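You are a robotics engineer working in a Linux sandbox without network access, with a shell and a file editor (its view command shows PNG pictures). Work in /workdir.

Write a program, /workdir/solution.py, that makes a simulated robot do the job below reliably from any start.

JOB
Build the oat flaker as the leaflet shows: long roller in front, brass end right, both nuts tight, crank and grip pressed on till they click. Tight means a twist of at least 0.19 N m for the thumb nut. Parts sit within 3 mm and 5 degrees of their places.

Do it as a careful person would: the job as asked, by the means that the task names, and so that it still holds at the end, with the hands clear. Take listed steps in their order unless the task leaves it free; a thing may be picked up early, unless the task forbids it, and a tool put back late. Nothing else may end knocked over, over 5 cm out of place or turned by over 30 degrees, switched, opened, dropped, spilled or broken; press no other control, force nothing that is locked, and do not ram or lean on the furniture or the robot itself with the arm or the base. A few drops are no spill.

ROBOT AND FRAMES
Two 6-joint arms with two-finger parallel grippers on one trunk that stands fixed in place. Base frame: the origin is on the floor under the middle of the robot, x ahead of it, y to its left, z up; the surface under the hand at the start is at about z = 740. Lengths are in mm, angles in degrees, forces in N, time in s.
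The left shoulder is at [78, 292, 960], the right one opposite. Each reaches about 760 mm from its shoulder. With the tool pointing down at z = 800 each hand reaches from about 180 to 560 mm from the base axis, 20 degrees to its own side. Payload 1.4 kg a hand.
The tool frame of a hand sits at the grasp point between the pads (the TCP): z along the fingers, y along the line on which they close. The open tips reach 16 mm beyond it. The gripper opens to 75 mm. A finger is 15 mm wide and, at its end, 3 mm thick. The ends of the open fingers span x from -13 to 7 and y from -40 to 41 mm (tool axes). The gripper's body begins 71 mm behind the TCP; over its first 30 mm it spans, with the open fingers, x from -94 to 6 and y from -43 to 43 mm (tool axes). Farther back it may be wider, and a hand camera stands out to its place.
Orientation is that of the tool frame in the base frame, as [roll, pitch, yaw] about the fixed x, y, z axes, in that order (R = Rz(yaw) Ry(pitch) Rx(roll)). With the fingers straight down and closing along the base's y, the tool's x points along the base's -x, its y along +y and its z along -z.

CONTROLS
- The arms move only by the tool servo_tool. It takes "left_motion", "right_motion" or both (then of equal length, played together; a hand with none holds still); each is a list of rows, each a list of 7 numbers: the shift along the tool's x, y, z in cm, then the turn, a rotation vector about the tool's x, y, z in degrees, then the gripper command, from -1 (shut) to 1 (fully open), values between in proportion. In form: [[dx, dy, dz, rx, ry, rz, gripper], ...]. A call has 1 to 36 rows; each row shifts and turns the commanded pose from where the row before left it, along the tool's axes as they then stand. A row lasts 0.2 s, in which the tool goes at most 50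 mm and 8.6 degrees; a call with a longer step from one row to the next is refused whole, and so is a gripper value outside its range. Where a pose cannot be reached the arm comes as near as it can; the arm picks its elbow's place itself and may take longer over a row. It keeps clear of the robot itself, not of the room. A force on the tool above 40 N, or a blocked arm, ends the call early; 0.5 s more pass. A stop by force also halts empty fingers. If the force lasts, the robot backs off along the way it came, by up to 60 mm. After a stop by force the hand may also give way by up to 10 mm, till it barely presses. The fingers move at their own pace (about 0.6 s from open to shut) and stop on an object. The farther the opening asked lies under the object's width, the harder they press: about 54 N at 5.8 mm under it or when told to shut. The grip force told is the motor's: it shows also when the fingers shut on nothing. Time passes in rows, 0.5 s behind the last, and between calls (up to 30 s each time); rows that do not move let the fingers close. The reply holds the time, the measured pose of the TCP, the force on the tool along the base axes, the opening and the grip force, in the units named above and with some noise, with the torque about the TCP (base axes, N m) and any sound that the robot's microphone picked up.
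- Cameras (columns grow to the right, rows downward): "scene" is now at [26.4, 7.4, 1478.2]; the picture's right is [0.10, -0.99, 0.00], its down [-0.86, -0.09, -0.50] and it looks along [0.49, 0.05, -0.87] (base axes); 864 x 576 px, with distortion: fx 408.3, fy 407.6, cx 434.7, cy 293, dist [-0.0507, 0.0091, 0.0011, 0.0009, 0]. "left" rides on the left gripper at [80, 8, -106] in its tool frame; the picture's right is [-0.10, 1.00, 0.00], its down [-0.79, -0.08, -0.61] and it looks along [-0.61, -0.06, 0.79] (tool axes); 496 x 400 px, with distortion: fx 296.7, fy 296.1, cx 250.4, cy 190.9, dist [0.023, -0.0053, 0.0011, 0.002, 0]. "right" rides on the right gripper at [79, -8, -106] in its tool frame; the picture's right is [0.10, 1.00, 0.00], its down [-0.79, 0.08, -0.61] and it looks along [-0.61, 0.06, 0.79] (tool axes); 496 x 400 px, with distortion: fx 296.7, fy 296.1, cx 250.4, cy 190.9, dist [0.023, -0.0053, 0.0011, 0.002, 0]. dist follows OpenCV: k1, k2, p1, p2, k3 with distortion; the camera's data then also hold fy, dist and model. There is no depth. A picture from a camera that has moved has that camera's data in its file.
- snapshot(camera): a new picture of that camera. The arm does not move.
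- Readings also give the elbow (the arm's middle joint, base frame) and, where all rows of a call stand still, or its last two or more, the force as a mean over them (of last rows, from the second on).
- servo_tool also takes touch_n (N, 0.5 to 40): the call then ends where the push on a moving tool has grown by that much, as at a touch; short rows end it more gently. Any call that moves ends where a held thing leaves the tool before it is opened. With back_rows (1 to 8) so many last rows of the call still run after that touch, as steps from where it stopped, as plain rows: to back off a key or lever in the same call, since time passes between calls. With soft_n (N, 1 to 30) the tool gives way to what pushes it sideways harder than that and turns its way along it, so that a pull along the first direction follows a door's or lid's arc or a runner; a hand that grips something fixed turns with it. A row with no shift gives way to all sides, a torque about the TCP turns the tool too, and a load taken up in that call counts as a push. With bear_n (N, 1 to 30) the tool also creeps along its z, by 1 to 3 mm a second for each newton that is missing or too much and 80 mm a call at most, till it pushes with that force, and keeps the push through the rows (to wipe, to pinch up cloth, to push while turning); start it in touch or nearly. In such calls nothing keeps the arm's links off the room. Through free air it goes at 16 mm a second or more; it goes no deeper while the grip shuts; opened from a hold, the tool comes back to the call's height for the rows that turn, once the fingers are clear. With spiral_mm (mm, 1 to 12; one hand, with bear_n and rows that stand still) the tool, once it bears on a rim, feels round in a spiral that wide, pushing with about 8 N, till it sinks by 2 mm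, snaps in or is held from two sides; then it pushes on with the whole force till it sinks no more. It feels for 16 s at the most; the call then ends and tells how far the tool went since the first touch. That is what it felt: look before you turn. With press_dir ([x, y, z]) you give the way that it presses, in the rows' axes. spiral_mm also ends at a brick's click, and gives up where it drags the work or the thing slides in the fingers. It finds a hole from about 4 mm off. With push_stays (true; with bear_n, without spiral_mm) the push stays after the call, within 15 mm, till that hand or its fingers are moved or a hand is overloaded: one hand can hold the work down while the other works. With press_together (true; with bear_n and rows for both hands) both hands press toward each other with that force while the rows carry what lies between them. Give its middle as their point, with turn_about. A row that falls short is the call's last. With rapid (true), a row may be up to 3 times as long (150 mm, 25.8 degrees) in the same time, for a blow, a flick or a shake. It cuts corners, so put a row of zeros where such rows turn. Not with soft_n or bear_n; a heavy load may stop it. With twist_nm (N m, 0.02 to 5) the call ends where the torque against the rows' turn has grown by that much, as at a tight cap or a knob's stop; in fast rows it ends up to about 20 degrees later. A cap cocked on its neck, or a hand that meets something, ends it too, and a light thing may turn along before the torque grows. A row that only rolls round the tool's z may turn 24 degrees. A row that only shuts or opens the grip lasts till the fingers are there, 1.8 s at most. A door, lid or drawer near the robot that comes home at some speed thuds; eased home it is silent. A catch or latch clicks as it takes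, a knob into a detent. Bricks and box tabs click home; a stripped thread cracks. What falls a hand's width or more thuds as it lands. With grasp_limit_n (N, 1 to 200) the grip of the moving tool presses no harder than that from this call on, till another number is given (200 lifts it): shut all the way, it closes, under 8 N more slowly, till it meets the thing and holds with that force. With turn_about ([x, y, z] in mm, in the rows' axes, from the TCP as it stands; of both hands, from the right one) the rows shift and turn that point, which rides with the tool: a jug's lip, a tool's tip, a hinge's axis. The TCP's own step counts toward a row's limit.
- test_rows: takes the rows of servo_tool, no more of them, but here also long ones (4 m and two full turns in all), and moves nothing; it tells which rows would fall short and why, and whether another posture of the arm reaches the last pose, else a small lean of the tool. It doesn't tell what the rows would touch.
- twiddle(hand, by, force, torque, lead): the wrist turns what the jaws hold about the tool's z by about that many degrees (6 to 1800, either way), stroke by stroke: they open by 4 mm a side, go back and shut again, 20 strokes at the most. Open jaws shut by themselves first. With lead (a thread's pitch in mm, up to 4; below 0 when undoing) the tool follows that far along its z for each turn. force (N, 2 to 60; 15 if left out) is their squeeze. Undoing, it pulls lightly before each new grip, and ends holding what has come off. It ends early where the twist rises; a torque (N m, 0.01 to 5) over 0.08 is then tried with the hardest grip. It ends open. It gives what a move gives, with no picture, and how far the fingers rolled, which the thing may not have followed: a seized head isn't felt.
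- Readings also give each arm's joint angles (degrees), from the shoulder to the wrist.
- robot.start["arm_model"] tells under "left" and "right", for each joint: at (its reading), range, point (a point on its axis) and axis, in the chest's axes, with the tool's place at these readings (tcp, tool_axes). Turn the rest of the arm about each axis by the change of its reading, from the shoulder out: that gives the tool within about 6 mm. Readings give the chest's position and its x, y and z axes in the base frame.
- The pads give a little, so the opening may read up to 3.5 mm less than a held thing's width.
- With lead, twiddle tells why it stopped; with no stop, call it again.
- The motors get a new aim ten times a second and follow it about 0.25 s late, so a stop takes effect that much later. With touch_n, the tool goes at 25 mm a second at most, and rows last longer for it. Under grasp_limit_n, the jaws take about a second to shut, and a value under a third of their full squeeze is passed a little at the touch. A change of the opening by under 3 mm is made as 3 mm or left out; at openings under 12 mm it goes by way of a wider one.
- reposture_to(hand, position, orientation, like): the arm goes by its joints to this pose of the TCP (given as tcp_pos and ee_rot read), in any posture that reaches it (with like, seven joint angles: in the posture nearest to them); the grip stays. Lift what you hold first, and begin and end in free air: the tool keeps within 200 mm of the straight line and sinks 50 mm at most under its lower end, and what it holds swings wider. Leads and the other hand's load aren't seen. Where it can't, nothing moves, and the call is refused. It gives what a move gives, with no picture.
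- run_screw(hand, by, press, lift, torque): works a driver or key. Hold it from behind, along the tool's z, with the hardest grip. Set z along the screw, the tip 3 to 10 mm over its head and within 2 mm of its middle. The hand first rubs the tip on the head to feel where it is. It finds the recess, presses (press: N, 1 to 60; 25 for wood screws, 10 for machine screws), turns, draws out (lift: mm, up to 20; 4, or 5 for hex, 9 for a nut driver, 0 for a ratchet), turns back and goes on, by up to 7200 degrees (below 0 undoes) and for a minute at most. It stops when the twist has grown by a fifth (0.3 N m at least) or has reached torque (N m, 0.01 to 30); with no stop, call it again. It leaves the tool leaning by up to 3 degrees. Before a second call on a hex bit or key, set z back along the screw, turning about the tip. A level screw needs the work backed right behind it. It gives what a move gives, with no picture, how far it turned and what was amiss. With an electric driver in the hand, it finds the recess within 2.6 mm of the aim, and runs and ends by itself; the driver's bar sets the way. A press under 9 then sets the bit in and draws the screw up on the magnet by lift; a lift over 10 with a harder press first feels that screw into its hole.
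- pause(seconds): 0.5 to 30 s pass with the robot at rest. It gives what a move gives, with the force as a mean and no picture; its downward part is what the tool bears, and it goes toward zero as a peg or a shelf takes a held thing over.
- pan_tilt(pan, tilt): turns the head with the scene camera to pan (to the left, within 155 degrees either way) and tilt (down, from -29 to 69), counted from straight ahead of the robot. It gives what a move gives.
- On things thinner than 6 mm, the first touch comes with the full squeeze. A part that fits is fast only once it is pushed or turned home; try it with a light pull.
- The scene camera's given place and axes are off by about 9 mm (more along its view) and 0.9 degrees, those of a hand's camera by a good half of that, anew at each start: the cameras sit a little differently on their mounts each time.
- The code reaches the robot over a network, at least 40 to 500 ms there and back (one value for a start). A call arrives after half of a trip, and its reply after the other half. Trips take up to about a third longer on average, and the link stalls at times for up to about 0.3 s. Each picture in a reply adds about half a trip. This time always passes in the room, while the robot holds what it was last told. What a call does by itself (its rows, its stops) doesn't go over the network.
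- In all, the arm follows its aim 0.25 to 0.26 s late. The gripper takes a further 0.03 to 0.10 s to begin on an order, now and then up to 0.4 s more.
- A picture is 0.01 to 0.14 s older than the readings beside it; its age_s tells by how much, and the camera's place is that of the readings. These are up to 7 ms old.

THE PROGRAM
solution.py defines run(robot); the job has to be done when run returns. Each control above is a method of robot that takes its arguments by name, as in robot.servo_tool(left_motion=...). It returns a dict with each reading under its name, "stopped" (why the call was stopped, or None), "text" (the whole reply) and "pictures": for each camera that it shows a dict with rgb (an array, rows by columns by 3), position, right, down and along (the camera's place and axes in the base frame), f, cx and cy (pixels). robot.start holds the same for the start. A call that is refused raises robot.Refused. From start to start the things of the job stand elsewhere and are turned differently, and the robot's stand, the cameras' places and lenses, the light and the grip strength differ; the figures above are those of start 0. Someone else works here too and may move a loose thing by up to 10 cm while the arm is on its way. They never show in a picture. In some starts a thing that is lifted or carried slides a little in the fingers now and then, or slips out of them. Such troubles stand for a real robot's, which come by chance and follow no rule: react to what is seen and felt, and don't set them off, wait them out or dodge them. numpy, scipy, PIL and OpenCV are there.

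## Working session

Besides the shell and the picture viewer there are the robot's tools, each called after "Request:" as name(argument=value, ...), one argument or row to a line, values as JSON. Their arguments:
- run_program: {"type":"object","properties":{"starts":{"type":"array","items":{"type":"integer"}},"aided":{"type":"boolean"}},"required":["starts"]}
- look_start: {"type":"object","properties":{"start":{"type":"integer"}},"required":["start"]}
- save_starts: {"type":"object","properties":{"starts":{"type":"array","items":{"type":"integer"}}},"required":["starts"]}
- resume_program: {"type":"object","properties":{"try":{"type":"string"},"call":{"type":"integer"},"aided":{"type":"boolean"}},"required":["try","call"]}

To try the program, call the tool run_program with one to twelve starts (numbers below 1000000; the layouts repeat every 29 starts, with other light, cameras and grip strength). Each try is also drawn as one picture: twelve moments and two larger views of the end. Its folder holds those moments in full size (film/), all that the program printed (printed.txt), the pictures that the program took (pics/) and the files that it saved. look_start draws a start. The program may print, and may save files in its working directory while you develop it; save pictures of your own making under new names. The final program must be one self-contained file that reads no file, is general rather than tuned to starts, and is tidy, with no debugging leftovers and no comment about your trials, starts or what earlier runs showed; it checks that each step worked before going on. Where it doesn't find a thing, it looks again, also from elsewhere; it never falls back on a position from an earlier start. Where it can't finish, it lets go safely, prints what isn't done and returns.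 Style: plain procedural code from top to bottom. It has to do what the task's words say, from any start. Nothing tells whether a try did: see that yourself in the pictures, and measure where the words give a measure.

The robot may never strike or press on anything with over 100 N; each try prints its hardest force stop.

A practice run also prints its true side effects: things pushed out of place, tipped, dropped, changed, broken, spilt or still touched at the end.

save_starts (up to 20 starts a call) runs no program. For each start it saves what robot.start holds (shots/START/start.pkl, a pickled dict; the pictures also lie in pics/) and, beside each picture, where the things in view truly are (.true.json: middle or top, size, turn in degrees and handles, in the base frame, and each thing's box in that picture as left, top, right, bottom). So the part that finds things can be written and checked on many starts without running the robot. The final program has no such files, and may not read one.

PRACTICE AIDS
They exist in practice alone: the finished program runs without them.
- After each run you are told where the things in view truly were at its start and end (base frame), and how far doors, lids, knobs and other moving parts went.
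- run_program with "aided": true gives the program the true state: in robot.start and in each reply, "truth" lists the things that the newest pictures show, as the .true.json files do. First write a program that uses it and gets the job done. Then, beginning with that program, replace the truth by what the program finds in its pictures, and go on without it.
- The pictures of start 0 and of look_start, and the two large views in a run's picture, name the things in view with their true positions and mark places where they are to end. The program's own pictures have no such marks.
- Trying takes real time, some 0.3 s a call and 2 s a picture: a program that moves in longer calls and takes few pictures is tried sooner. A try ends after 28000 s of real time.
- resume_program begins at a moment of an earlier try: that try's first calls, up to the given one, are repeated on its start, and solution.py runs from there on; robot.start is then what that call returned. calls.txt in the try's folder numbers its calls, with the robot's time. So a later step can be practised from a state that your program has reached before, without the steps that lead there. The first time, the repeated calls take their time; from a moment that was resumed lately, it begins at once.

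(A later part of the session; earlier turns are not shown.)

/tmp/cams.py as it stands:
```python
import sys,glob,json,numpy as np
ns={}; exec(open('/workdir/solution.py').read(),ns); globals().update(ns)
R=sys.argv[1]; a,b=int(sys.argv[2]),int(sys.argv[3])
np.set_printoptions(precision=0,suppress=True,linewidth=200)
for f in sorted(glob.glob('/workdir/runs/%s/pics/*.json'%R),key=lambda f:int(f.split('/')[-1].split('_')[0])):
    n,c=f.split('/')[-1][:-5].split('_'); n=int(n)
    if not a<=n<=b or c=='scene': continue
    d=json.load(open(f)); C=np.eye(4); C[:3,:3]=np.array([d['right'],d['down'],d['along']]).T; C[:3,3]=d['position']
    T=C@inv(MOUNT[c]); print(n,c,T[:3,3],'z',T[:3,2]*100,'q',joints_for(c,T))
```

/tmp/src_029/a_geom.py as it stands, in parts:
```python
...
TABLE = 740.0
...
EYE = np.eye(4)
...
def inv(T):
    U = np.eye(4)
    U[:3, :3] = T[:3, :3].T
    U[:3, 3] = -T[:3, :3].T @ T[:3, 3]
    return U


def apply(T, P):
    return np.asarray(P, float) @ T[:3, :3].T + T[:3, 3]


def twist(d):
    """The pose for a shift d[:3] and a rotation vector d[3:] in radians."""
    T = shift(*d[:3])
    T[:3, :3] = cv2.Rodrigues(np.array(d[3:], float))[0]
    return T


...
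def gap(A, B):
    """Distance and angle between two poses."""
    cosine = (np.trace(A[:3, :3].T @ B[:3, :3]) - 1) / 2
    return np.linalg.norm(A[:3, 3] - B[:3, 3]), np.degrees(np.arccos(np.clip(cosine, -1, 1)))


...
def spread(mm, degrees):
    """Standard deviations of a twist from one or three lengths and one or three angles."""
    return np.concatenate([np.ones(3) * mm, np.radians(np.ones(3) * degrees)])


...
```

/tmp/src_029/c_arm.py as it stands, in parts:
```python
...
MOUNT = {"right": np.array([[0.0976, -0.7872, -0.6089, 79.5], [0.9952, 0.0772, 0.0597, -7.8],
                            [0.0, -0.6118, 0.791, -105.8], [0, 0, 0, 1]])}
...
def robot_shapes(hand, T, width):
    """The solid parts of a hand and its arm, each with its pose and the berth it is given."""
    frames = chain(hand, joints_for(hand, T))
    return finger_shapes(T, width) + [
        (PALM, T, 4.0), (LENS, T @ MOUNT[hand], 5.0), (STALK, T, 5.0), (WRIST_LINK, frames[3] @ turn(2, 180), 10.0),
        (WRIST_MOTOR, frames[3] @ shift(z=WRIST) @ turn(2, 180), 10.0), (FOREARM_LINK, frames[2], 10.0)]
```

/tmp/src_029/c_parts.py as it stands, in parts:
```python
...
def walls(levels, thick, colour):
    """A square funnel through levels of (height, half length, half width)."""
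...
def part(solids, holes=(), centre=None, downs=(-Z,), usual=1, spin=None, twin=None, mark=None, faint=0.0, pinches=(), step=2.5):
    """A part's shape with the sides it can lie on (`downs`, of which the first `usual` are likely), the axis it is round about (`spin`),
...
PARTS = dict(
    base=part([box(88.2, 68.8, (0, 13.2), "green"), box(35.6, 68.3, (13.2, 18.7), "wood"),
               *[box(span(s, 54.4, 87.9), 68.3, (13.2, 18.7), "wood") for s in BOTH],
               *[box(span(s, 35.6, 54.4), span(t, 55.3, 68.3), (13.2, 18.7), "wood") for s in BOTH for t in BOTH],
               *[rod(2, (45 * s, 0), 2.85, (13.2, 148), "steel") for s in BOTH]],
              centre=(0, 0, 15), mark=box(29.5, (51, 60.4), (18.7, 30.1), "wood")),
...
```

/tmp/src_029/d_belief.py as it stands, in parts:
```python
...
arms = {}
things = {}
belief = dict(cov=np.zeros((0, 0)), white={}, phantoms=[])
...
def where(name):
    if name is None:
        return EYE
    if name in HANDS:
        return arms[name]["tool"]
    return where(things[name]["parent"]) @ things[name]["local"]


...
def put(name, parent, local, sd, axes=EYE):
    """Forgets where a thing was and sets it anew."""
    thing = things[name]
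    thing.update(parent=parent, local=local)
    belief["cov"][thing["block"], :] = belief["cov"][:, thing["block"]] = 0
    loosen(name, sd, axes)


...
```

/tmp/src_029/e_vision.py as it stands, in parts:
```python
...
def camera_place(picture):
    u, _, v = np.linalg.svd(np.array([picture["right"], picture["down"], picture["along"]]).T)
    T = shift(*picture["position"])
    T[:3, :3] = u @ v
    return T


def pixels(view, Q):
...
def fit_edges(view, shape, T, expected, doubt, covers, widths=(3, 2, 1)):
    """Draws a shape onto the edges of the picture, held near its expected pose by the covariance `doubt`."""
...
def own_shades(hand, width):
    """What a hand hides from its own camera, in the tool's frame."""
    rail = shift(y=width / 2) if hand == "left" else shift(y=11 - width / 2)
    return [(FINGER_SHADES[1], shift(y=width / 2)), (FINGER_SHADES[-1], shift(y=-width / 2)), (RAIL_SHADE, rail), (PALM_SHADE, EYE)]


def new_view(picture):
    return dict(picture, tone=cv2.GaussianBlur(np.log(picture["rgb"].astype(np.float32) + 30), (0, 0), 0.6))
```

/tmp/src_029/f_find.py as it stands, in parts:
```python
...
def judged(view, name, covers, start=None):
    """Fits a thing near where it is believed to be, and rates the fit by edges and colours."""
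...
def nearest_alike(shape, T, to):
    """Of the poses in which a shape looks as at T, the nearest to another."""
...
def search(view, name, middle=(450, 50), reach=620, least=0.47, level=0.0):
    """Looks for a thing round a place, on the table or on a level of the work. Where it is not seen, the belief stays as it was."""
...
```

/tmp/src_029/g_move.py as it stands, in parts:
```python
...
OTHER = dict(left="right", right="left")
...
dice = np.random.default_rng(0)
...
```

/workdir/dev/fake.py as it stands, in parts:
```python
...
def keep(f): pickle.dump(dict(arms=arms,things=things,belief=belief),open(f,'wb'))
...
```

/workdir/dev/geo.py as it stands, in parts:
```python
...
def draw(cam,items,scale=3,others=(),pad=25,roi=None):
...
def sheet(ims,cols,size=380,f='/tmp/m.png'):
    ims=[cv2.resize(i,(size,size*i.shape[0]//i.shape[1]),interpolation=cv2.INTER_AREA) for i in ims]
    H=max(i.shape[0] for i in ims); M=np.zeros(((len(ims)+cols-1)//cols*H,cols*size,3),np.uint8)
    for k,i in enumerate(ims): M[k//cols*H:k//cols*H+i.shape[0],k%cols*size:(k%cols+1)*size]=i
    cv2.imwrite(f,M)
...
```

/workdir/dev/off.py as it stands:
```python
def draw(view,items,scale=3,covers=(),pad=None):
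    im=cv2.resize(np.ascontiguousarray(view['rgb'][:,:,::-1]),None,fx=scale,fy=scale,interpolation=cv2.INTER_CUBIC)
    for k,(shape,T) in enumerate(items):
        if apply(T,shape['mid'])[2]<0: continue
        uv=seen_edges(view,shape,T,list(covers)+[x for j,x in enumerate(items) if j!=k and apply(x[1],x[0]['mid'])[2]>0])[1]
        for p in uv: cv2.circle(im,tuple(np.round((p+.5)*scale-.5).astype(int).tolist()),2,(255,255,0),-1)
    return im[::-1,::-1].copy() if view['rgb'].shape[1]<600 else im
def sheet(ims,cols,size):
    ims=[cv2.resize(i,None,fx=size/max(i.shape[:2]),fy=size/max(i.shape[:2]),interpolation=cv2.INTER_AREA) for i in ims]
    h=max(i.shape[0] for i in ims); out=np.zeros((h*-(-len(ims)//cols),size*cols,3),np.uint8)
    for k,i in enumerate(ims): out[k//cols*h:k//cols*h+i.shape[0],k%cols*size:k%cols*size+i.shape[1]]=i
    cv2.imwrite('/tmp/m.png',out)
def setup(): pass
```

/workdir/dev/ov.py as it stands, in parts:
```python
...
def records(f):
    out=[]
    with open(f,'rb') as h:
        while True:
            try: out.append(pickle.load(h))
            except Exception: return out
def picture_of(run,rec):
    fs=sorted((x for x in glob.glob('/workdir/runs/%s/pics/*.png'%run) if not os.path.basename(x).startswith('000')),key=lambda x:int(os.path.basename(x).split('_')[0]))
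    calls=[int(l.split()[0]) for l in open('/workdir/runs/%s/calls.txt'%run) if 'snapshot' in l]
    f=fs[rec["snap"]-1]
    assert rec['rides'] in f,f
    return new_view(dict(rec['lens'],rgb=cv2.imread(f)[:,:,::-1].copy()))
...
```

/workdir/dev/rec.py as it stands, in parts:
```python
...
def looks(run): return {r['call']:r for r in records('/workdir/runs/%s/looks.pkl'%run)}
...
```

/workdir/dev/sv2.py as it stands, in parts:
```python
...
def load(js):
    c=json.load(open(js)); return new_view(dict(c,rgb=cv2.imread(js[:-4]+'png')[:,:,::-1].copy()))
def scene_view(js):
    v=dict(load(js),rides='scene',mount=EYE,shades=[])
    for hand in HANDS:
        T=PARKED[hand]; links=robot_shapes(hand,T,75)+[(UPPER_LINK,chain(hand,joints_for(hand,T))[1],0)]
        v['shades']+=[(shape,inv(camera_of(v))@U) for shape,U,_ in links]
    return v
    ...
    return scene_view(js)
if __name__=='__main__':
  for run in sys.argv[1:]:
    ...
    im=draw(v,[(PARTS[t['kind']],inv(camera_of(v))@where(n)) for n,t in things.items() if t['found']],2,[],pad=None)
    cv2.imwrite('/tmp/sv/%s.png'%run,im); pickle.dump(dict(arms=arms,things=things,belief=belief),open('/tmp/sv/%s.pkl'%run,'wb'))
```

View /tmp/m.png

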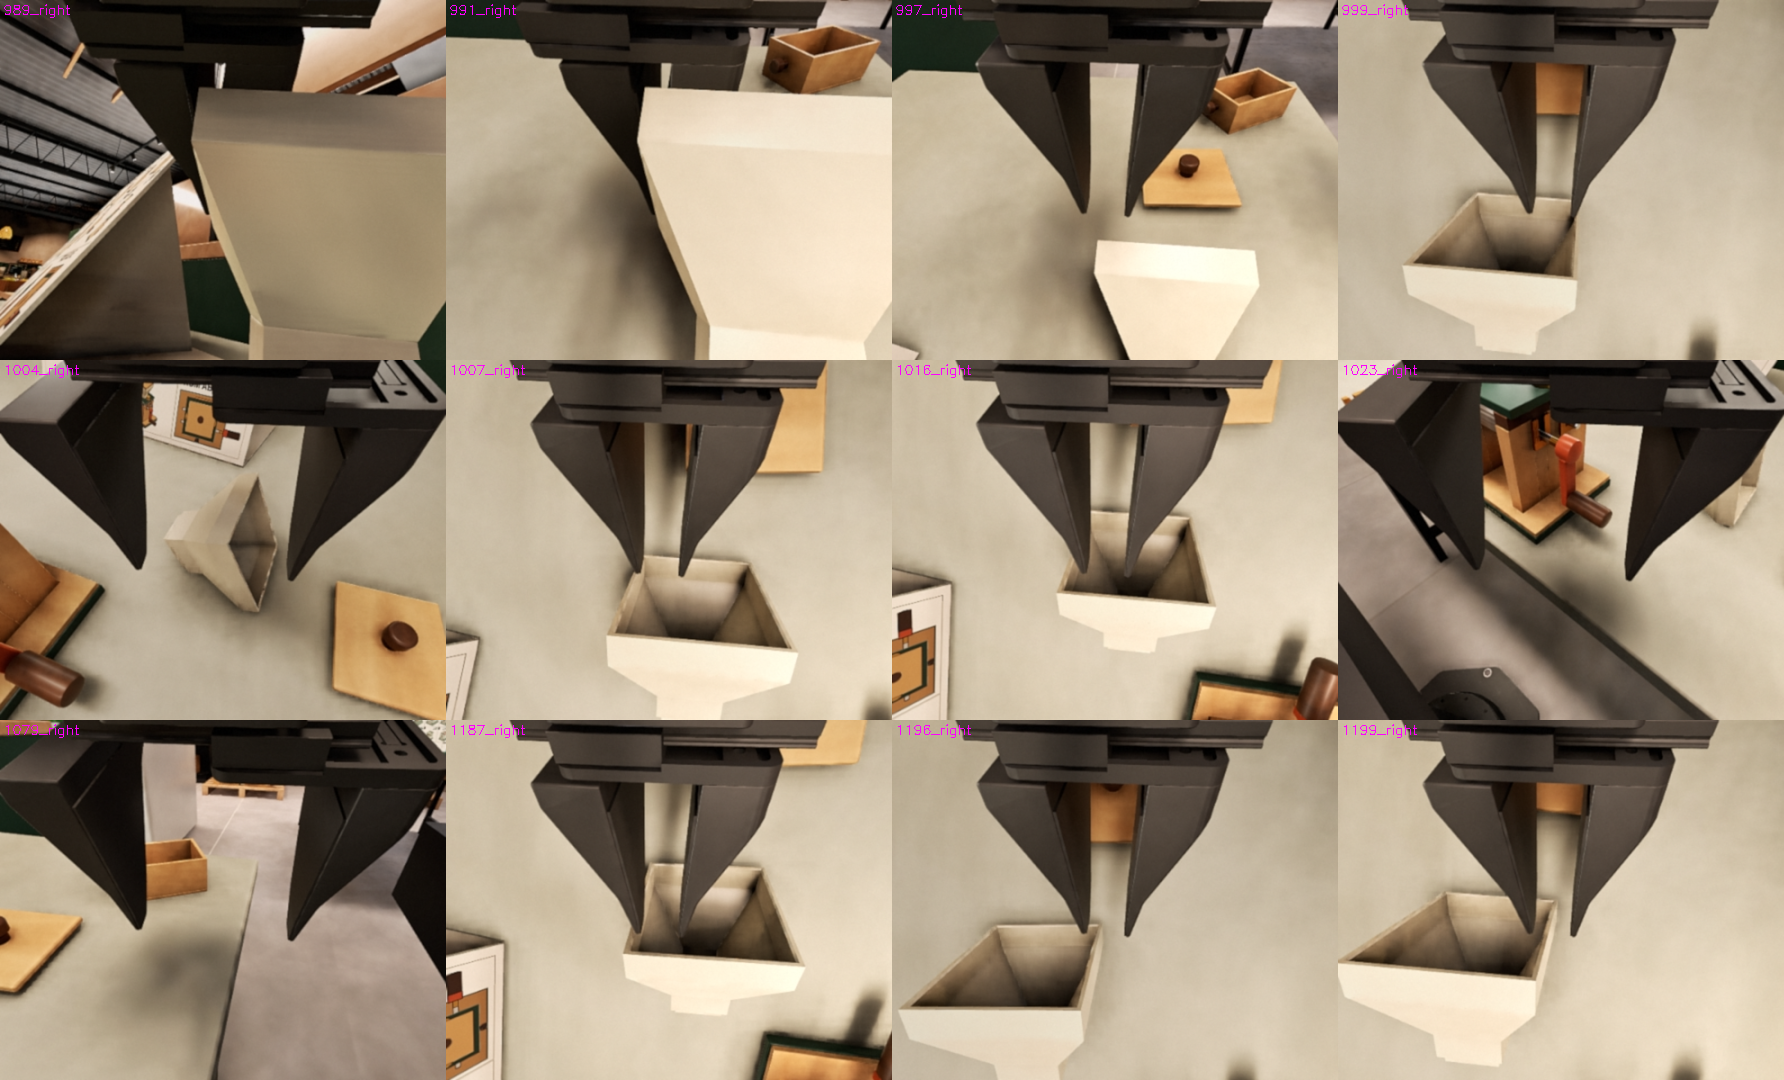

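```bash
cd /workdir && export OMP_NUM_THREADS=1 OPENBLAS_NUM_THREADS=1 && sed -n 1,60p src/c_parts.py; sed -n 102,106p src/c_parts.py; cat > /tmp/h.py <<'E'
src=open('/workdir/dev/sv2.py').read().split("if __name__")[0]; exec(src)
np.set_printoptions(precision=2,suppress=True,linewidth=200)
run='029_start239'; S=pickle.load(open('/tmp/sv/%s.pkl'%run,'rb'))
sh=PARTS['hopper']
for r in sh['rests']: print(r[2])
ims=[]
for n in ('1002_scene','1004_right','1011_scene','1013_right','1018_right','1176_right'):
    import copy; s=copy.deepcopy(S); arms.update(s['arms']); things.update(s['things']); belief.update(s['belief'])
    for k,t in things.items(): t['found']=k in('leaflet','lid') and 'scene' in n
    js='/workdir/runs/%s/pics/%s.json'%(run,n)
    if 'scene' in n: v=scene_view(js)
    else:
        put('scene',None,camera_place(json.load(open(js))),spread(8,2.0)); v=dict(load(js),rides='scene',mount=EYE,shades=[(s,inv(MOUNT['right'])@U) for s,U in own_shades('right',75)])
    allr=sh['rests']; out=[]
    for i,r in enumerate(allr):
        sh['rests']=[r]; things['hopper'].update(fell=True,found=False); keep=copy.deepcopy((things,belief))
        f=search(v,'hopper',(590,-160),100,0.2)
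        if f: out.append('r%d rank%.2f q%.2f c%.2f'%(i,f['rank'],f['quality'],f['colour']))
        if f and f['rank']>0.5: ims.append(draw(v,[(sh,f['pose'])],3,v['shades'],pad=30))
        things.update(keep[0]); belief.update(keep[1])
    sh['rests']=allr; print(n,*out,flush=True)
sheet(ims,4,400)
E
python3 /tmp/h.py
```

```text
# ------------------------------------------------------------------ the parts
# Each part has the axes of the finished flaker: x to the right, y to the back, z up.

BOTH = (-1, 1)
X, Y, Z = np.eye(3)
ROUGH, LOOSE = 2.0, 4.0


def span(side, a, b):
    return sorted((side * a, side * b))


def walls(levels, thick, colour):
    """A square funnel through levels of (height, half length, half width)."""
    found = []
    for pair in zip(levels, levels[1:]):
        for s in BOTH:
            for along in BOTH:
                found.append(solid([((s, u)[::along][0] * (x - d), (s, u)[::along][1] * (y - d), z)
                                    for z, x, y in pair for d in (0, thick) for u in BOTH], colour))
    return found


def resting(shape, down):
    """The pose in which a shape lies on z = 0, over the origin, with about this side down."""
    planes = ConvexHull(shape["points"]).equations
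    way = -(planes[:, :3] @ shape["centre"] + planes[:, 3]) / np.maximum(planes[:, :3] @ down, 1e-9)
    up = -down if shape["spin"] is not None else -planes[way.argmin(), :3]
    T = inv(frame(shape["centre"], np.cross(up, X if abs(up[0]) < 0.7 else Y), up))
    return shift(z=-apply(T, shape["points"])[:, 2].min()) @ T


def flat(width, axis, *centres, fault=0.0):
    """Places where a part can be pinched along an axis. From a fault of ROUGH on, that is only good for moving it;
    from LOOSE on, the part shifts in the fingers."""
    return [(np.array(centre, float), axis, width, fault) for centre in centres]


def around(width, axis, *centres, angles=range(0, 180, 15), fault=0.0):
    """Places where something round can be pinched from all sides."""
    return [pinch for a in angles for pinch in flat(width, apply(turn(axis, a), np.eye(3)[(axis + 2) % 3]), *centres, fault=fault)]


def askew(width, axis, *centres, angle=22):
    """Pinches that meet a part at an angle, so that it turns as the fingers shut."""
    return [pinch for side in BOTH for pinch in flat(width, apply(turn(2, side * angle), axis), *centres, fault=LOOSE)]


def part(solids, holes=(), centre=None, downs=(-Z,), usual=1, spin=None, twin=None, mark=None, faint=0.0, pinches=(), step=2.5):
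    """A part's shape with the sides it can lie on (`downs`, of which the first `usual` are likely), the axis it is round about (`spin`),
    and the axis of a half turn that changes nothing (`twin`) or the one solid that shows a half turn about z (`mark`).
    `faint` is the share of its edges that hardly show."""
    shape = model(solids + [mark] if mark else solids, holes, step)
    shape.update(centre=shape["mid"] if centre is None else np.array(centre, float), usual=usual, spin=spin, faint=faint, pinches=pinches,
                 twins=[EYE] if twin is None else [EYE, turn(twin, 180)], mark=mark and model([mark]))
    spins = [EYE] if spin is None else [turn(spin, a) for a in range(0, 360, 15)]
    return dict(shape, rests=[resting(shape, down) for down in downs], alike=np.array([A @ B for A in shape["twins"] for B in spins]))

    hopper=part(walls([(0, 21.2, 16), (6.5, 21.2, 16)], 3, "cream") + walls([(6.5, 24.7, 18.5), (24.1, 24.7, 18.5), (70.1, 48, 43), (88, 48, 43)], 3, "cream"),
                centre=(0, 0, 53), downs=(-Z, X, Y, Z), twin=2, faint=0.1,
                pinches=flat(3, X, *[(46.5, y, 80) for y in (-24, 0, 24)]) + flat(3, Y, *[(x, 41.5, 80) for x in (-28, 0, 28)])
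                + flat(49.4, X, (0, 0, 14)) + flat(37, Y, (0, 0, 14))
                + askew(18, X, (46.5, -8, 82), (46.5, 8, 82)) + askew(18, Y, (-12, 41.5, 82), (12, 41.5, 82))),
[0. 0. 1. 0.]
[-0.94  0.    0.34 20.96]
[ 0.   -0.93  0.36 14.93]
[ 0.  0. -1. 88.]
1002_scene r0 rank0.30 q0.30 c0.97 r1 rank0.56 q0.57 c0.96 r2 rank0.49 q0.51 c0.96 r3 rank0.28 q0.28 c0.97
1004_right r0 rank0.22 q0.22 c0.81 r1 rank0.43 q0.44 c0.88 r2 rank0.40 q0.42 c0.79 r3 rank0.30 q0.31 c0.74
1011_scene r0 rank0.30 q0.30 c0.96 r1 rank0.56 q0.57 c0.96 r2 rank0.49 q0.51 c0.97 r3 rank0.28 q0.28 c0.97
1013_right r0 rank0.23 q0.23 c0.82 r1 rank0.42 q0.43 c0.88 r2 rank0.40 q0.40 c0.81 r3 rank0.30 q0.32 c0.69
1018_right r0 rank0.25 q0.26 c0.75 r1 rank0.47 q0.50 c0.87 r2 rank0.39 q0.41 c0.80 r3 rank0.30 q0.31 c0.84
1176_right r0 rank0.24 q0.24 c0.85 r1 rank0.41 q0.44 c0.91 r2 rank0.44 q0.46 c0.83 r3 rank0.27 q0.28 c0.70
```

View /tmp/m.png

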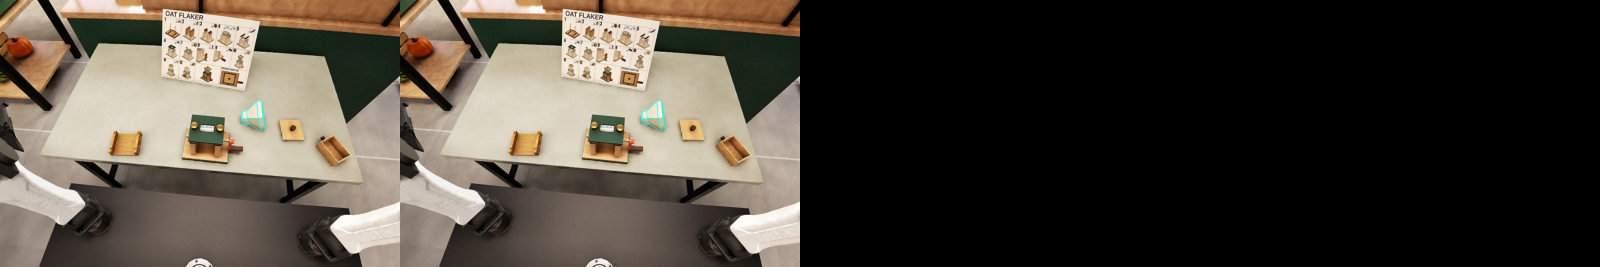

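```bash
cd /workdir && export OMP_NUM_THREADS=1 OPENBLAS_NUM_THREADS=1 && cat dev/base.py | head -50; cat > /tmp/h2.py <<'E'
src=open('/workdir/dev/sv2.py').read().split("if __name__")[0]; exec(src)
import copy
np.set_printoptions(precision=2,suppress=True,linewidth=200)
run='029_start239'; S=pickle.load(open('/tmp/sv/%s.pkl'%run,'rb'))
sh=PARTS['hopper']; ims=[]; allr=sh['rests']; F={}
for n in ('1002_scene','1004_right','1018_right','1007_right','1016_right','1196_right'):
    s=copy.deepcopy(S); arms.update(s['arms']); things.update(s['things']); belief.update(s['belief'])
    for k,t in things.items(): t['found']=False
    js='/workdir/runs/%s/pics/%s.json'%(run,n)
    if 'scene' in n: v=scene_view(js)
    else:
        put('scene',None,camera_place(json.load(open(js))),spread(8,2.5)); v=dict(load(js),rides='scene',mount=EYE,shades=[(s,inv(MOUNT['right'])@U) for s,U in own_shades('right',75 if n[:4] in('1004','1018') else 19)])
    if 'scene' in n:
        sh['rests']=[allr[1]]; things['hopper'].update(fell=True); f=search(v,'hopper',(590,-160),100,0.2); P=where('hopper'); print(P)
    else:
        best=None
        for k in range(12):
            put('hopper',None,P@twist(dice.normal(size=6)*spread(3,2)),spread(4,4)); f=judged(v,'hopper',v['shades'])
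            if best is None or f['quality']>best['quality']: best=f
        f=best
    F[n]=f['pose']
    print(n,'q%.2f'%f['quality'],(camera_place(json.load(open(js)))@f['pose'])[2],flush=True)
    im=draw(v,[(sh,f['pose'])],4,v['shades'],pad=None); c=pixels(v,apply(f['pose'],sh['points']))*4
    if im.shape[1]<2500: c=np.array(im.shape[1::-1])-c
    a=np.maximum(c.min(0)-40,0).astype(int); b=(c.max(0)+40).astype(int); ims.append(im[a[1]:b[1],a[0]:b[0]].copy())
sheet(ims,3,600); pickle.dump(F,open('/tmp/hF.pkl','wb'))
E
python3 /tmp/h2.py
```

```text
import pickle,sys,time,glob,json,os
for f in sorted(glob.glob('/workdir/src/[a-y]_*.py')): exec(compile(open(f).read(),f,'exec'))
from scipy.spatial.transform import Rotation
np.set_printoptions(precision=2,suppress=True,linewidth=200)
def pose(r,h):
    T=shift(*r[h+'_tcp_pos']); T[:3,:3]=Rotation.from_euler('xyz',r[h+'_ee_rot'],degrees=True).as_matrix(); return T
src=open('/workdir/dev/off.py').read(); exec(src[src.index('def draw'):src.index('def setup')])
def load(run,tag='end'):
    s=pickle.load(open('/workdir/runs/%s/state_%s.pkl'%(run,tag),'rb')); arms.clear(); things.clear(); arms.update(s['arms']); things.update(s['things']); belief.update(s['belief'])
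def tw(T):
    d=untwist(T); return np.r_[d[:3],np.degrees(d[3:])]
[[   0.      1.      0.01  538.62]
 [  -0.34    0.01   -0.94 -127.66]
 [  -0.94    0.      0.34  761.27]
 [   0.      0.      0.      1.  ]]
1002_scene q0.57 [ -0.94  -0.     0.35 757.45]
1004_right q0.44 [ -0.94   0.05   0.34 772.17]
1018_right q0.50 [ -0.94   0.08   0.33 776.11]
1007_right q0.49 [ -0.92   0.14   0.36 764.34]
1016_right q0.49 [ -0.92   0.15   0.35 763.96]
1196_right q0.49 [ -0.92   0.11   0.37 768.34]
```

View /tmp/m.png

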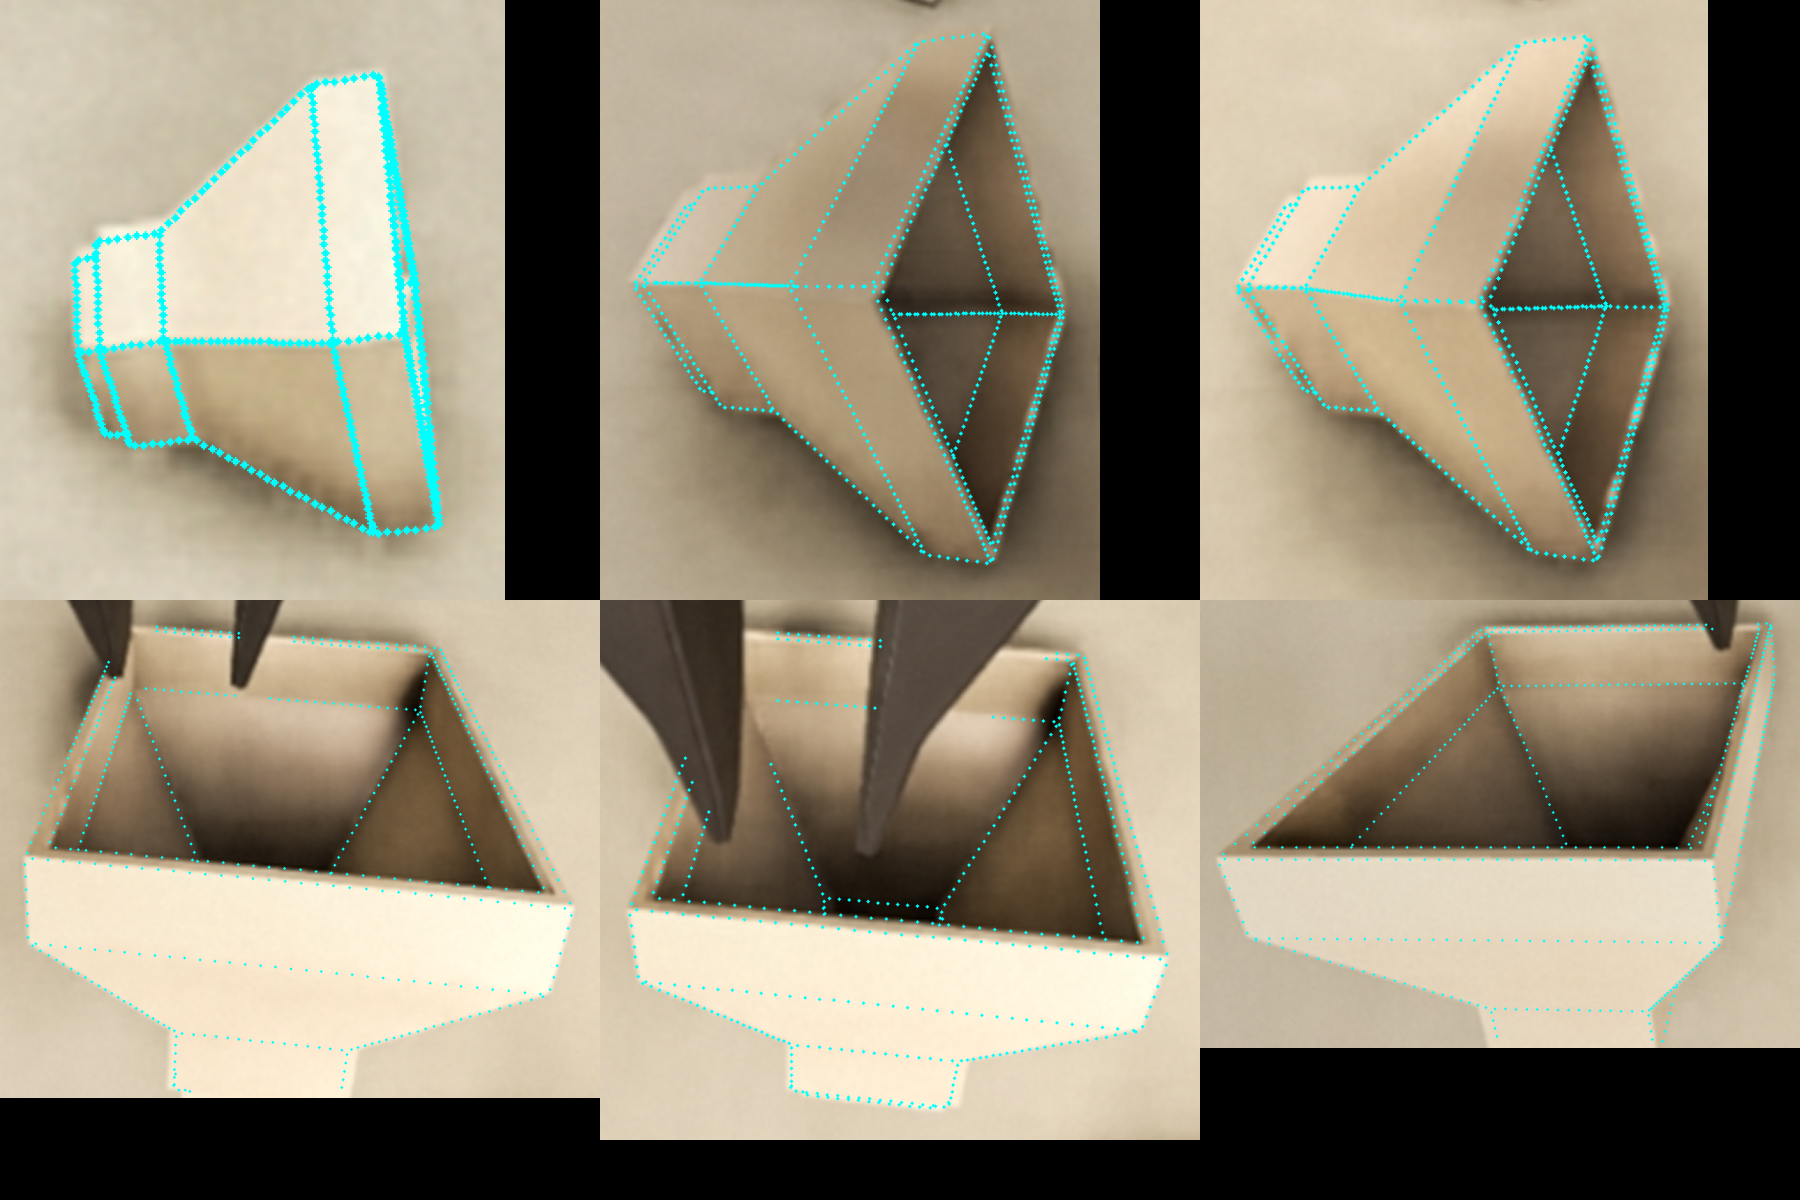

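```bash
cd /workdir && cat src/b_model.py; cat /tmp/sv_all.txt | cut -c1-330 | head -20
```

```text
# Each material's colours beside the table's: a tolerance and a line of (log R/G, log B/G, log G) from lit to shaded.
PALETTE = dict(paper=(0.12, (-0.05, 0.1, 0.35), (0.05, -0.05, -0.1), (0.1, -0.1, -1.0)),
               cream=(0.06, (0.02, -0.04, 0.15), (0.08, -0.14, -0.3), (0.12, -0.17, -1.2)),
               steel=(0.09, (-0.06, 0.14, 0.25), (0.03, -0.02, -0.6), (0.2, -0.2, -1.1)),
               wood=(0.1, (0.11, -0.23, 0.12), (0.33, -0.38, -0.65), (0.6, -0.7, -1.6), (0.6, -0.4, -2.3)),
               green=(0.13, (-0.2, -0.1, -0.45), (-0.42, -0.2, -1.0), (-0.15, -0.15, -2.2)),
               bronze=(0.19, (0.3, -0.3, -0.6), (0.5, -0.55, -1.0), (0.62, -1.05, -1.3), (0.85, -0.6, -2.1), (0.6, 0.0, -2.8)),
               brass=(0.13, (0.08, -0.33, 0.05), (0.3, -0.7, -0.7), (0.42, -1.1, -1.2), (0.4, -0.7, -1.9)),
               brown=(0.13, (0.2, -0.08, -0.7), (0.4, -0.27, -1.1), (0.4, -0.22, -1.8), (0.2, 0.0, -2.6)),
               red=(0.16, (0.42, -0.12, -0.25), (0.8, -0.35, -0.8), (1.1, -0.55, -1.5), (1.1, -0.2, -2.4)))


def model(solids, holes=(), step=2.5):
    """A shape with the edges that show in pictures and coloured points on its faces.

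    An edge row holds: point, direction, the normals of both faces, whether it is a facet of a round face, length.
    """
    shape = hull_of(solids, 3.0)
    rows = []
    for s in solids:
        for a, b, first, second, smooth in s["edges"]:
            a, b = s["points"][a], s["points"][b]
            length = np.linalg.norm(b - a)
            n = max(1, round(length / step))
            rows += [[*(a + (b - a) * (k + 0.5) / n), *(b - a) / length, *first, *second, smooth, length / n] for k in range(n)]
    rows = np.array(rows)
    angle = (np.arange(24)[:, None] + 0.5) * np.pi / 12
    around = rows[:, None, :3] + 0.2 * (np.cos(angle) * rows[:, None, 6:9] + np.sin(angle) * np.cross(rows[:, 3:6], rows[:, 6:9])[:, None])
    deep = depth(shape["planes"], around.reshape(-1, 3))
    inside = (deep.min(0) < 0).reshape(-1, 24)
    colours = np.array([s["colour"] for s in solids])[deep.argmin(0)].reshape(-1, 24)
    mixed = np.array([len(set(c[i])) > 1 for c, i in zip(colours, inside)])
    rows = rows[~inside.all(1) & ((inside.sum(1) != 12) | mixed | (rows[:, 12] > 0))]
    rows = rows[np.sort(np.unique(np.round(rows[:, :3] * 2), axis=0, return_index=True)[1])]
    for axis, centre, radius, at in holes:
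        P = ring(axis, centre, radius, at, 12)
        along = (np.roll(P, -1, 0) - np.roll(P, 1, 0)) / radius
        rows = np.vstack([rows, np.c_[P, along, np.zeros((12, 7)), np.full(12, radius / 2)]])
    corners = np.vstack([s["faces"][0] for s in solids])
    normals = np.vstack([s["faces"][1] for s in solids])
    paint = np.concatenate([[list(PALETTE).index(s["colour"])] * len(s["faces"][1]) for s in solids])
    area = np.linalg.norm(np.cross(corners[:, 1] - corners[:, 0], corners[:, 2] - corners[:, 0]), axis=1) / 2
    picks = np.searchsorted(np.cumsum(area), (np.arange(900) + 0.5) / 900 * area.sum())
    P = np.einsum("ni,nik->nk", np.random.default_rng(0).dirichlet(np.ones(3), 900), corners[picks])
    outer = depth(shape["planes"], P + 0.3 * normals[picks]).min(0) > 0
    return dict(shape, edge=rows, skin=P[outer], normals=normals[picks][outer], paint=paint[picks][outer], patch=area.sum() / 900,
                sights={})
145 21s bas73 dec90 box74 lid73 lea66 hop73 lon70 sho67 rac61 che75 che71 cra71 kee88 kee86 gri88 nut82 nut77 bea69 bea67 bea66 bea61 ('hopper', [551.0, -250.0], 31) ('long', [363.0, 366.0], -91) ('short', [433.0, 364.0], 87) ('rack', [397.0, 365.0], 88)
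148 18s bas74 dec95 box82 lid75 lea59 hop74 lon76 sho73 rac69 che79 che75 cra77 kee91 kee88 gri80 nut86 nut84 bea68 bea67 bea66 bea66 ('hopper', [650.0, -359.0], 52) ('long', [406.0, 264.0], -101) ('short', [475.0, 251.0], 79) ('rack', [440.0, 258.0], 79)
150 18s bas73 dec89 box79 lid77 lea62 hop74 lon73 sho74 rac66 che82 che74 cra76 kee92 kee77 gri88 nut80 nut76 bea69 bea67 bea64 bea60 ('hopper', [571.0, -344.0], 48) ('long', [331.0, 341.0], -82) ('short', [401.0, 350.0], 97) ('rack', [364.0, 345.0], 97)
152 25s bas66 dec84 box82 lid71 lea65 hop70 lon73 sho70 rac67 che75 che71 cra81 kee82 kee79 gri85 nut90 nut84 bea74 bea74 bea65 bea63 ('hopper', [794.0, -267.0], 44) ('long', [336.0, 359.0], -84) ('short', [406.0, 366.0], 96) ('rack', [370.0, 362.0], 96)
```

```bash
cd /workdir && export OMP_NUM_THREADS=1 OPENBLAS_NUM_THREADS=1 && cat > /tmp/h3.py <<'E'
src=open('/workdir/dev/ov.py').read().split("if __name__")[0]; exec(src)
old=PARTS['hopper']
def mk(ny,crease,nx=24.7,sx=21.2,sy=16):
    s=part(walls([(0, sx, sy), (6.5, sx, sy)], 3, "cream") + walls([(6.5, nx, ny), (24.1, nx, ny), (70.1, 48, 43), (88, 48, 43)], 3, "cream"),centre=(0,0,53))
    if not crease: s['edge']=s['edge'][np.abs(s['edge'][:,2:3]-(24.1,70.1)).min(1)>0.01]
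    return s
V=[mk(18.5,1),mk(19.8,1),mk(19.8,0),mk(20.5,0),mk(20,0,25),mk(20,0,25,21.5,16.5)]
rows=[]
for d in sorted(glob.glob('/workdir/runs/026_start*/looks.pkl')):
    run=d.split('/')[-2]; R=records(d); k0=[i for i,r in enumerate(R) if r['things'].get('grip',(0,0,0))[2]=='crank'][0]
    for r in R[k0:]:
        if 'hopper' not in r['things'] or r['rides']=='scene' or r['things']['lid'][2]: continue
        T=r['things']['hopper'][1]
        if np.linalg.norm(T[:3,3])>330: continue
        v=picture_of(run,r); h=r['rides']; cov=[(s,inv(r['mount'])@U) for s,U in own_shades(h,r['width'][h])]+[(PARTS[k],U) for n,(k,U,p) in r['things'].items() if n!='hopper']
        o=OTHER[h]; cov+=[(s,inv(r['cam'])@U) for s,U,_ in robot_shapes(o,r['tool'][o],r['width'][o])]
        f=[fit_edges(v,s,T,T,np.diag(spread(1.5,1.5)**2),cov) for s in V]
        if f[0]['length']>300: rows.append([x['quality'] for x in f]+[{None:0,'deck':2}.get(r['things']['hopper'][2],1),gap(f[0]['pose'],f[2]['pose'])[0]])
rows=np.array(rows)
for k in range(3):
    a=rows[rows[:,-2]==k]; print(k,len(a),'mean',a.mean(0),'min',a.min(0),'p10',np.percentile(a,10,axis=0),'maxgap',a[:,-1].max())
F=pickle.load(open('/tmp/hF.pkl','rb'))
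for n,T in F.items():
    js='/workdir/runs/029_start239/pics/%s.json'%n; v=new_view(dict(json.load(open(js)),rgb=cv2.imread(js[:-4]+'png')[:,:,::-1].copy()))
    cov=[] if 'scene' in n else [(s,inv(MOUNT['right'])@U) for s,U in own_shades('right',75 if n[:4] in('1004','1018') else 19)]
    print(n,np.array([fit_edges(v,s,T,T,np.diag(spread(2,2)**2),cov)['quality'] for s in V]))
E
python3 /tmp/h3.py
```

```text
0 37 mean [0.57 0.57 0.6  0.58 0.59 0.59 0.   1.13] min [0.45 0.45 0.47 0.46 0.46 0.46 0.   0.26] p10 [0.47 0.47 0.48 0.48 0.47 0.47 0.   0.4 ] maxgap 2.8719717326539325
1 94 mean [0.54 0.55 0.59 0.58 0.59 0.59 1.   1.15] min [0.39 0.4  0.38 0.4  0.39 0.39 1.   0.21] p10 [0.44 0.45 0.47 0.44 0.47 0.47 1.   0.53] maxgap 2.8595189556321583
2 19 mean [0.55 0.55 0.54 0.52 0.53 0.53 2.   1.14] min [0.48 0.47 0.45 0.44 0.44 0.44 2.   0.42] p10 [0.48 0.49 0.48 0.47 0.47 0.47 2.   0.5 ] maxgap 2.6887170069537025
1002_scene [0.47 0.48 0.57 0.57 0.57 0.58]
1004_right [0.33 0.32 0.35 0.34 0.35 0.35]
1018_right [0.39 0.37 0.44 0.43 0.44 0.44]
1007_right [0.39 0.38 0.44 0.44 0.45 0.44]
1016_right [0.38 0.4  0.47 0.49 0.48 0.48]
1196_right [0.4  0.38 0.44 0.43 0.43 0.43]
```

```bash
cd /workdir && export OMP_NUM_THREADS=1 OPENBLAS_NUM_THREADS=1 && python3 - <<'E'
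s=open('/tmp/h3.py').read()
s=s[:s.index("        if f[0]['length']>300")].replace("V=[mk(18.5,1),mk(19.8,1),mk(19.8,0),mk(20.5,0),mk(20,0,25),mk(20,0,25,21.5,16.5)]","V=[mk(18.5,1),mk(19.8,1),mk(19.8,0)]")
s+='''        if f[0]['length']<300: continue
        p=r['things']['hopper'][2]
        if p=='deck': rows.append((2,[tw(nearest_alike(old,inv(r['things']['deck'][1])@x['pose'],EYE)) for x in f]))
        elif p is None: rows.append((0,[np.r_[(r['cam']@x['pose'])[2,3]-TABLE,np.degrees((r['cam']@x['pose'])[2,:2]),0,0,0] for x in f]))
        else: rows.append((1,[tw(inv(f[0]['pose'])@x['pose']) for x in f]))
for k in range(3):
    a=np.array([b for c,b in rows if c==k]); print(k); print(np.c_[a.mean(0),a.std(0)])
'''
exec(s)
E
cut -c1-150 /tmp/sv_all.txt
```

```text
0
[[ 3.72 -8.71 -0.01  0.    0.    0.    8.4  19.94  0.24  0.    0.    0.  ]
 [ 3.5  -8.81 -0.01  0.    0.    0.    8.17 19.83  0.34  0.    0.    0.  ]
 [ 3.38 -8.85 -0.02  0.    0.    0.    8.22 19.81  0.33  0.    0.    0.  ]]
1
[[ 0.    0.    0.    0.    0.    0.    0.    0.    0.    0.    0.    0.  ]
 [ 0.   -0.2  -0.1  -0.1   0.   -0.01  0.69  0.73  0.39  0.26  0.29  0.24]
 [ 0.21 -0.15 -0.31 -0.06 -0.04 -0.01  0.86  0.65  0.61  0.34  0.44  0.27]]
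2
[[ 0.11 -0.21  0.73  0.04 -0.01 -0.02  0.43  0.84  0.55  0.26  0.16  0.14]
 [ 0.03  0.14  0.46  0.12 -0.02 -0.02  0.38  0.9   0.4   0.35  0.21  0.17]
 [ 0.05  0.17  0.19  0.05 -0.02  0.01  0.53  0.86  0.51  0.37  0.27  0.23]]
145 21s bas73 dec90 box74 lid73 lea66 hop73 lon70 sho67 rac61 che75 che71 cra71 kee88 kee86 gri88 nut82 nut77 bea69 bea67 bea66 bea61 ('hopper', [551.
148 18s bas74 dec95 box82 lid75 lea59 hop74 lon76 sho73 rac69 che79 che75 cra77 kee91 kee88 gri80 nut86 nut84 bea68 bea67 bea66 bea66 ('hopper', [650.
150 18s bas73 dec89 box79 lid77 lea62 hop74 lon73 sho74 rac66 che82 che74 cra76 kee92 kee77 gri88 nut80 nut76 bea69 bea67 bea64 bea60 ('hopper', [571.
152 25s bas66 dec84 box82 lid71 lea65 hop70 lon73 sho70 rac67 che75 che71 cra81 kee82 kee79 gri85 nut90 nut84 bea74 bea74 bea65 bea63 ('hopper', [794.
153 23s bas76 dec87 box80 lid69 lea30 hop67 lon74 sho67 rac67 che80 che72 cra74 kee83 kee80 gri88 nut88 nut71 bea76 bea64 bea60 bea59 ('hopper', [598.
155 22s bas69 dec90 box70 lid77 lea43 hop67 lon74 sho68 rac65 che78 che77 cra72 kee80 kee74 gri74 nut84 nut78 bea72 bea68 bea66 bea59 ('hopper', [611.
```

```bash
cd /workdir && export OMP_NUM_THREADS=1 OPENBLAS_NUM_THREADS=1 && cat > /tmp/grp.py <<'E'
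import sys,subprocess,re,numpy as np
L=subprocess.run(['python3','/tmp/cams.py',sys.argv[1],'0','3000'],capture_output=True,text=True).stdout.strip().split('\n')
g=[]
for l in L:
    p=np.array([float(x) for x in l[l.index('[')+1:l.index(']')].split()]); h=l.split()[1]
    hit=[x for x in g[-2:] if x[1]==h and np.linalg.norm(x[2]-p)<35]
    if hit: hit[-1][3].append(int(l.split()[0]))
    else: g.append([l,h,p,[int(l.split()[0])]])
for l,h,p,n in g:
    if len(n)>9: print(len(n),n,l)
E
for s in 235 259 233; do echo $s; python3 /tmp/grp.py 029_start$s; done
```

```text
235
Still running in the background as job /tmp/bash_jobs.1000/523dada355ed (pid 8268).
```

```bash
ps aux --sort=-%cpu | head -6 | cut -c1-200; cat /tmp/bash_jobs.1000/523dada355ed/stdout | head; wc -l /tmp/sv_all.txt; free -g | head -2
```

```text
USER       PID %CPU %MEM    VSZ   RSS TTY      STAT START   TIME COMMAND
agent     8391 11.7  0.0   7112  2080 ?        R    06:39   0:11 ps aux --sort=-%cpu
root        51  2.8  0.0      0     0 ?        R    Jan02  16:11 [kswapd0]
235
8 /tmp/sv_all.txt
               total        used        free      shared  buff/cache   available
Mem:               3           3           0           0           0           0
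```

```bash
ps aux --sort=-rss | head -15; free -m
```

```text
USER       PID %CPU %MEM    VSZ   RSS TTY      STAT START   TIME COMMAND
               total        used        free      shared  buff/cache   available
Mem:            3984        3901          83          13          48          83
Swap:              0           0           0
```

```bash
cat /tmp/grp.py | head -20; mv /tmp/grp.py /tmp/my_grip_views.txt; kill 8114; pkill -f '/tmp/cams.py 029_start235'; sleep 2; pkill -f '/tmp/cams.py 029_start235'; sleep 2; ps aux --sort=-rss | cut -c1-200 | head -12; free -m
```

```text
import sys,subprocess,re,numpy as np
L=subprocess.run(['python3','/tmp/cams.py',sys.argv[1],'0','3000'],capture_output=True,text=True).stdout.strip().split('\n')
g=[]
for l in L:
    p=np.array([float(x) for x in l[l.index('[')+1:l.index(']')].split()]); h=l.split()[1]
    hit=[x for x in g[-2:] if x[1]==h and np.linalg.norm(x[2]-p)<35]
    if hit: hit[-1][3].append(int(l.split()[0]))
    else: g.append([l,h,p,[int(l.split()[0])]])
for l,h,p,n in g:
    if len(n)>9: print(len(n),n,l)
USER       PID %CPU %MEM    VSZ   RSS TTY      STAT START   TIME COMMAND
root         1  0.6  0.3  66532 13868 ?        S<Ll Jan02   3:46 /process_api --firecracker-init --addr 0.0.0.0:2024 --max-ws-buffer-size 32768 --block-local-connections --log-vsock-port 5002 --contro
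agent     8448  0.0  0.1   7112  4224 ?        R    06:50   0:00 ps aux --sort=-rss
agent     8449  0.0  0.0   7696  3428 ?        S    06:50   0:00 cut -c1-200
agent     8450  0.0  0.0   7696  3288 ?        S    06:50   0:00 head -12
agent     8436  0.0  0.0   5604  2376 ?        S    06:48   0:00 bash /dev/fd/3
643       2689  0.0  0.0   7688  1164 ?        Sl   Jan02   0:05 line_io_tools/binary_backend --uid 1000 --gid 1000 --startup-timeout 60 --env {"AWS_CA_BUNDLE": "/etc/ssl/certs/ca-certificates.crt", "
agent     2691  0.0  0.0   5864  1076 ?        Ss   Jan02   0:01 bash /dev/fd/3
agent     8435  0.0  0.0   5864  1068 ?        S    06:48   0:00 bash /dev/fd/3
root         2  0.0  0.0      0     0 ?        S    Jan02   0:00 [kthreadd]
root         3  0.0  0.0      0     0 ?        S    Jan02   0:00 [pool_workqueue_release]
               total        used        free      shared  buff/cache   available
Mem:            3984         392        3628          13         175        3592
Swap:              0           0           0
```

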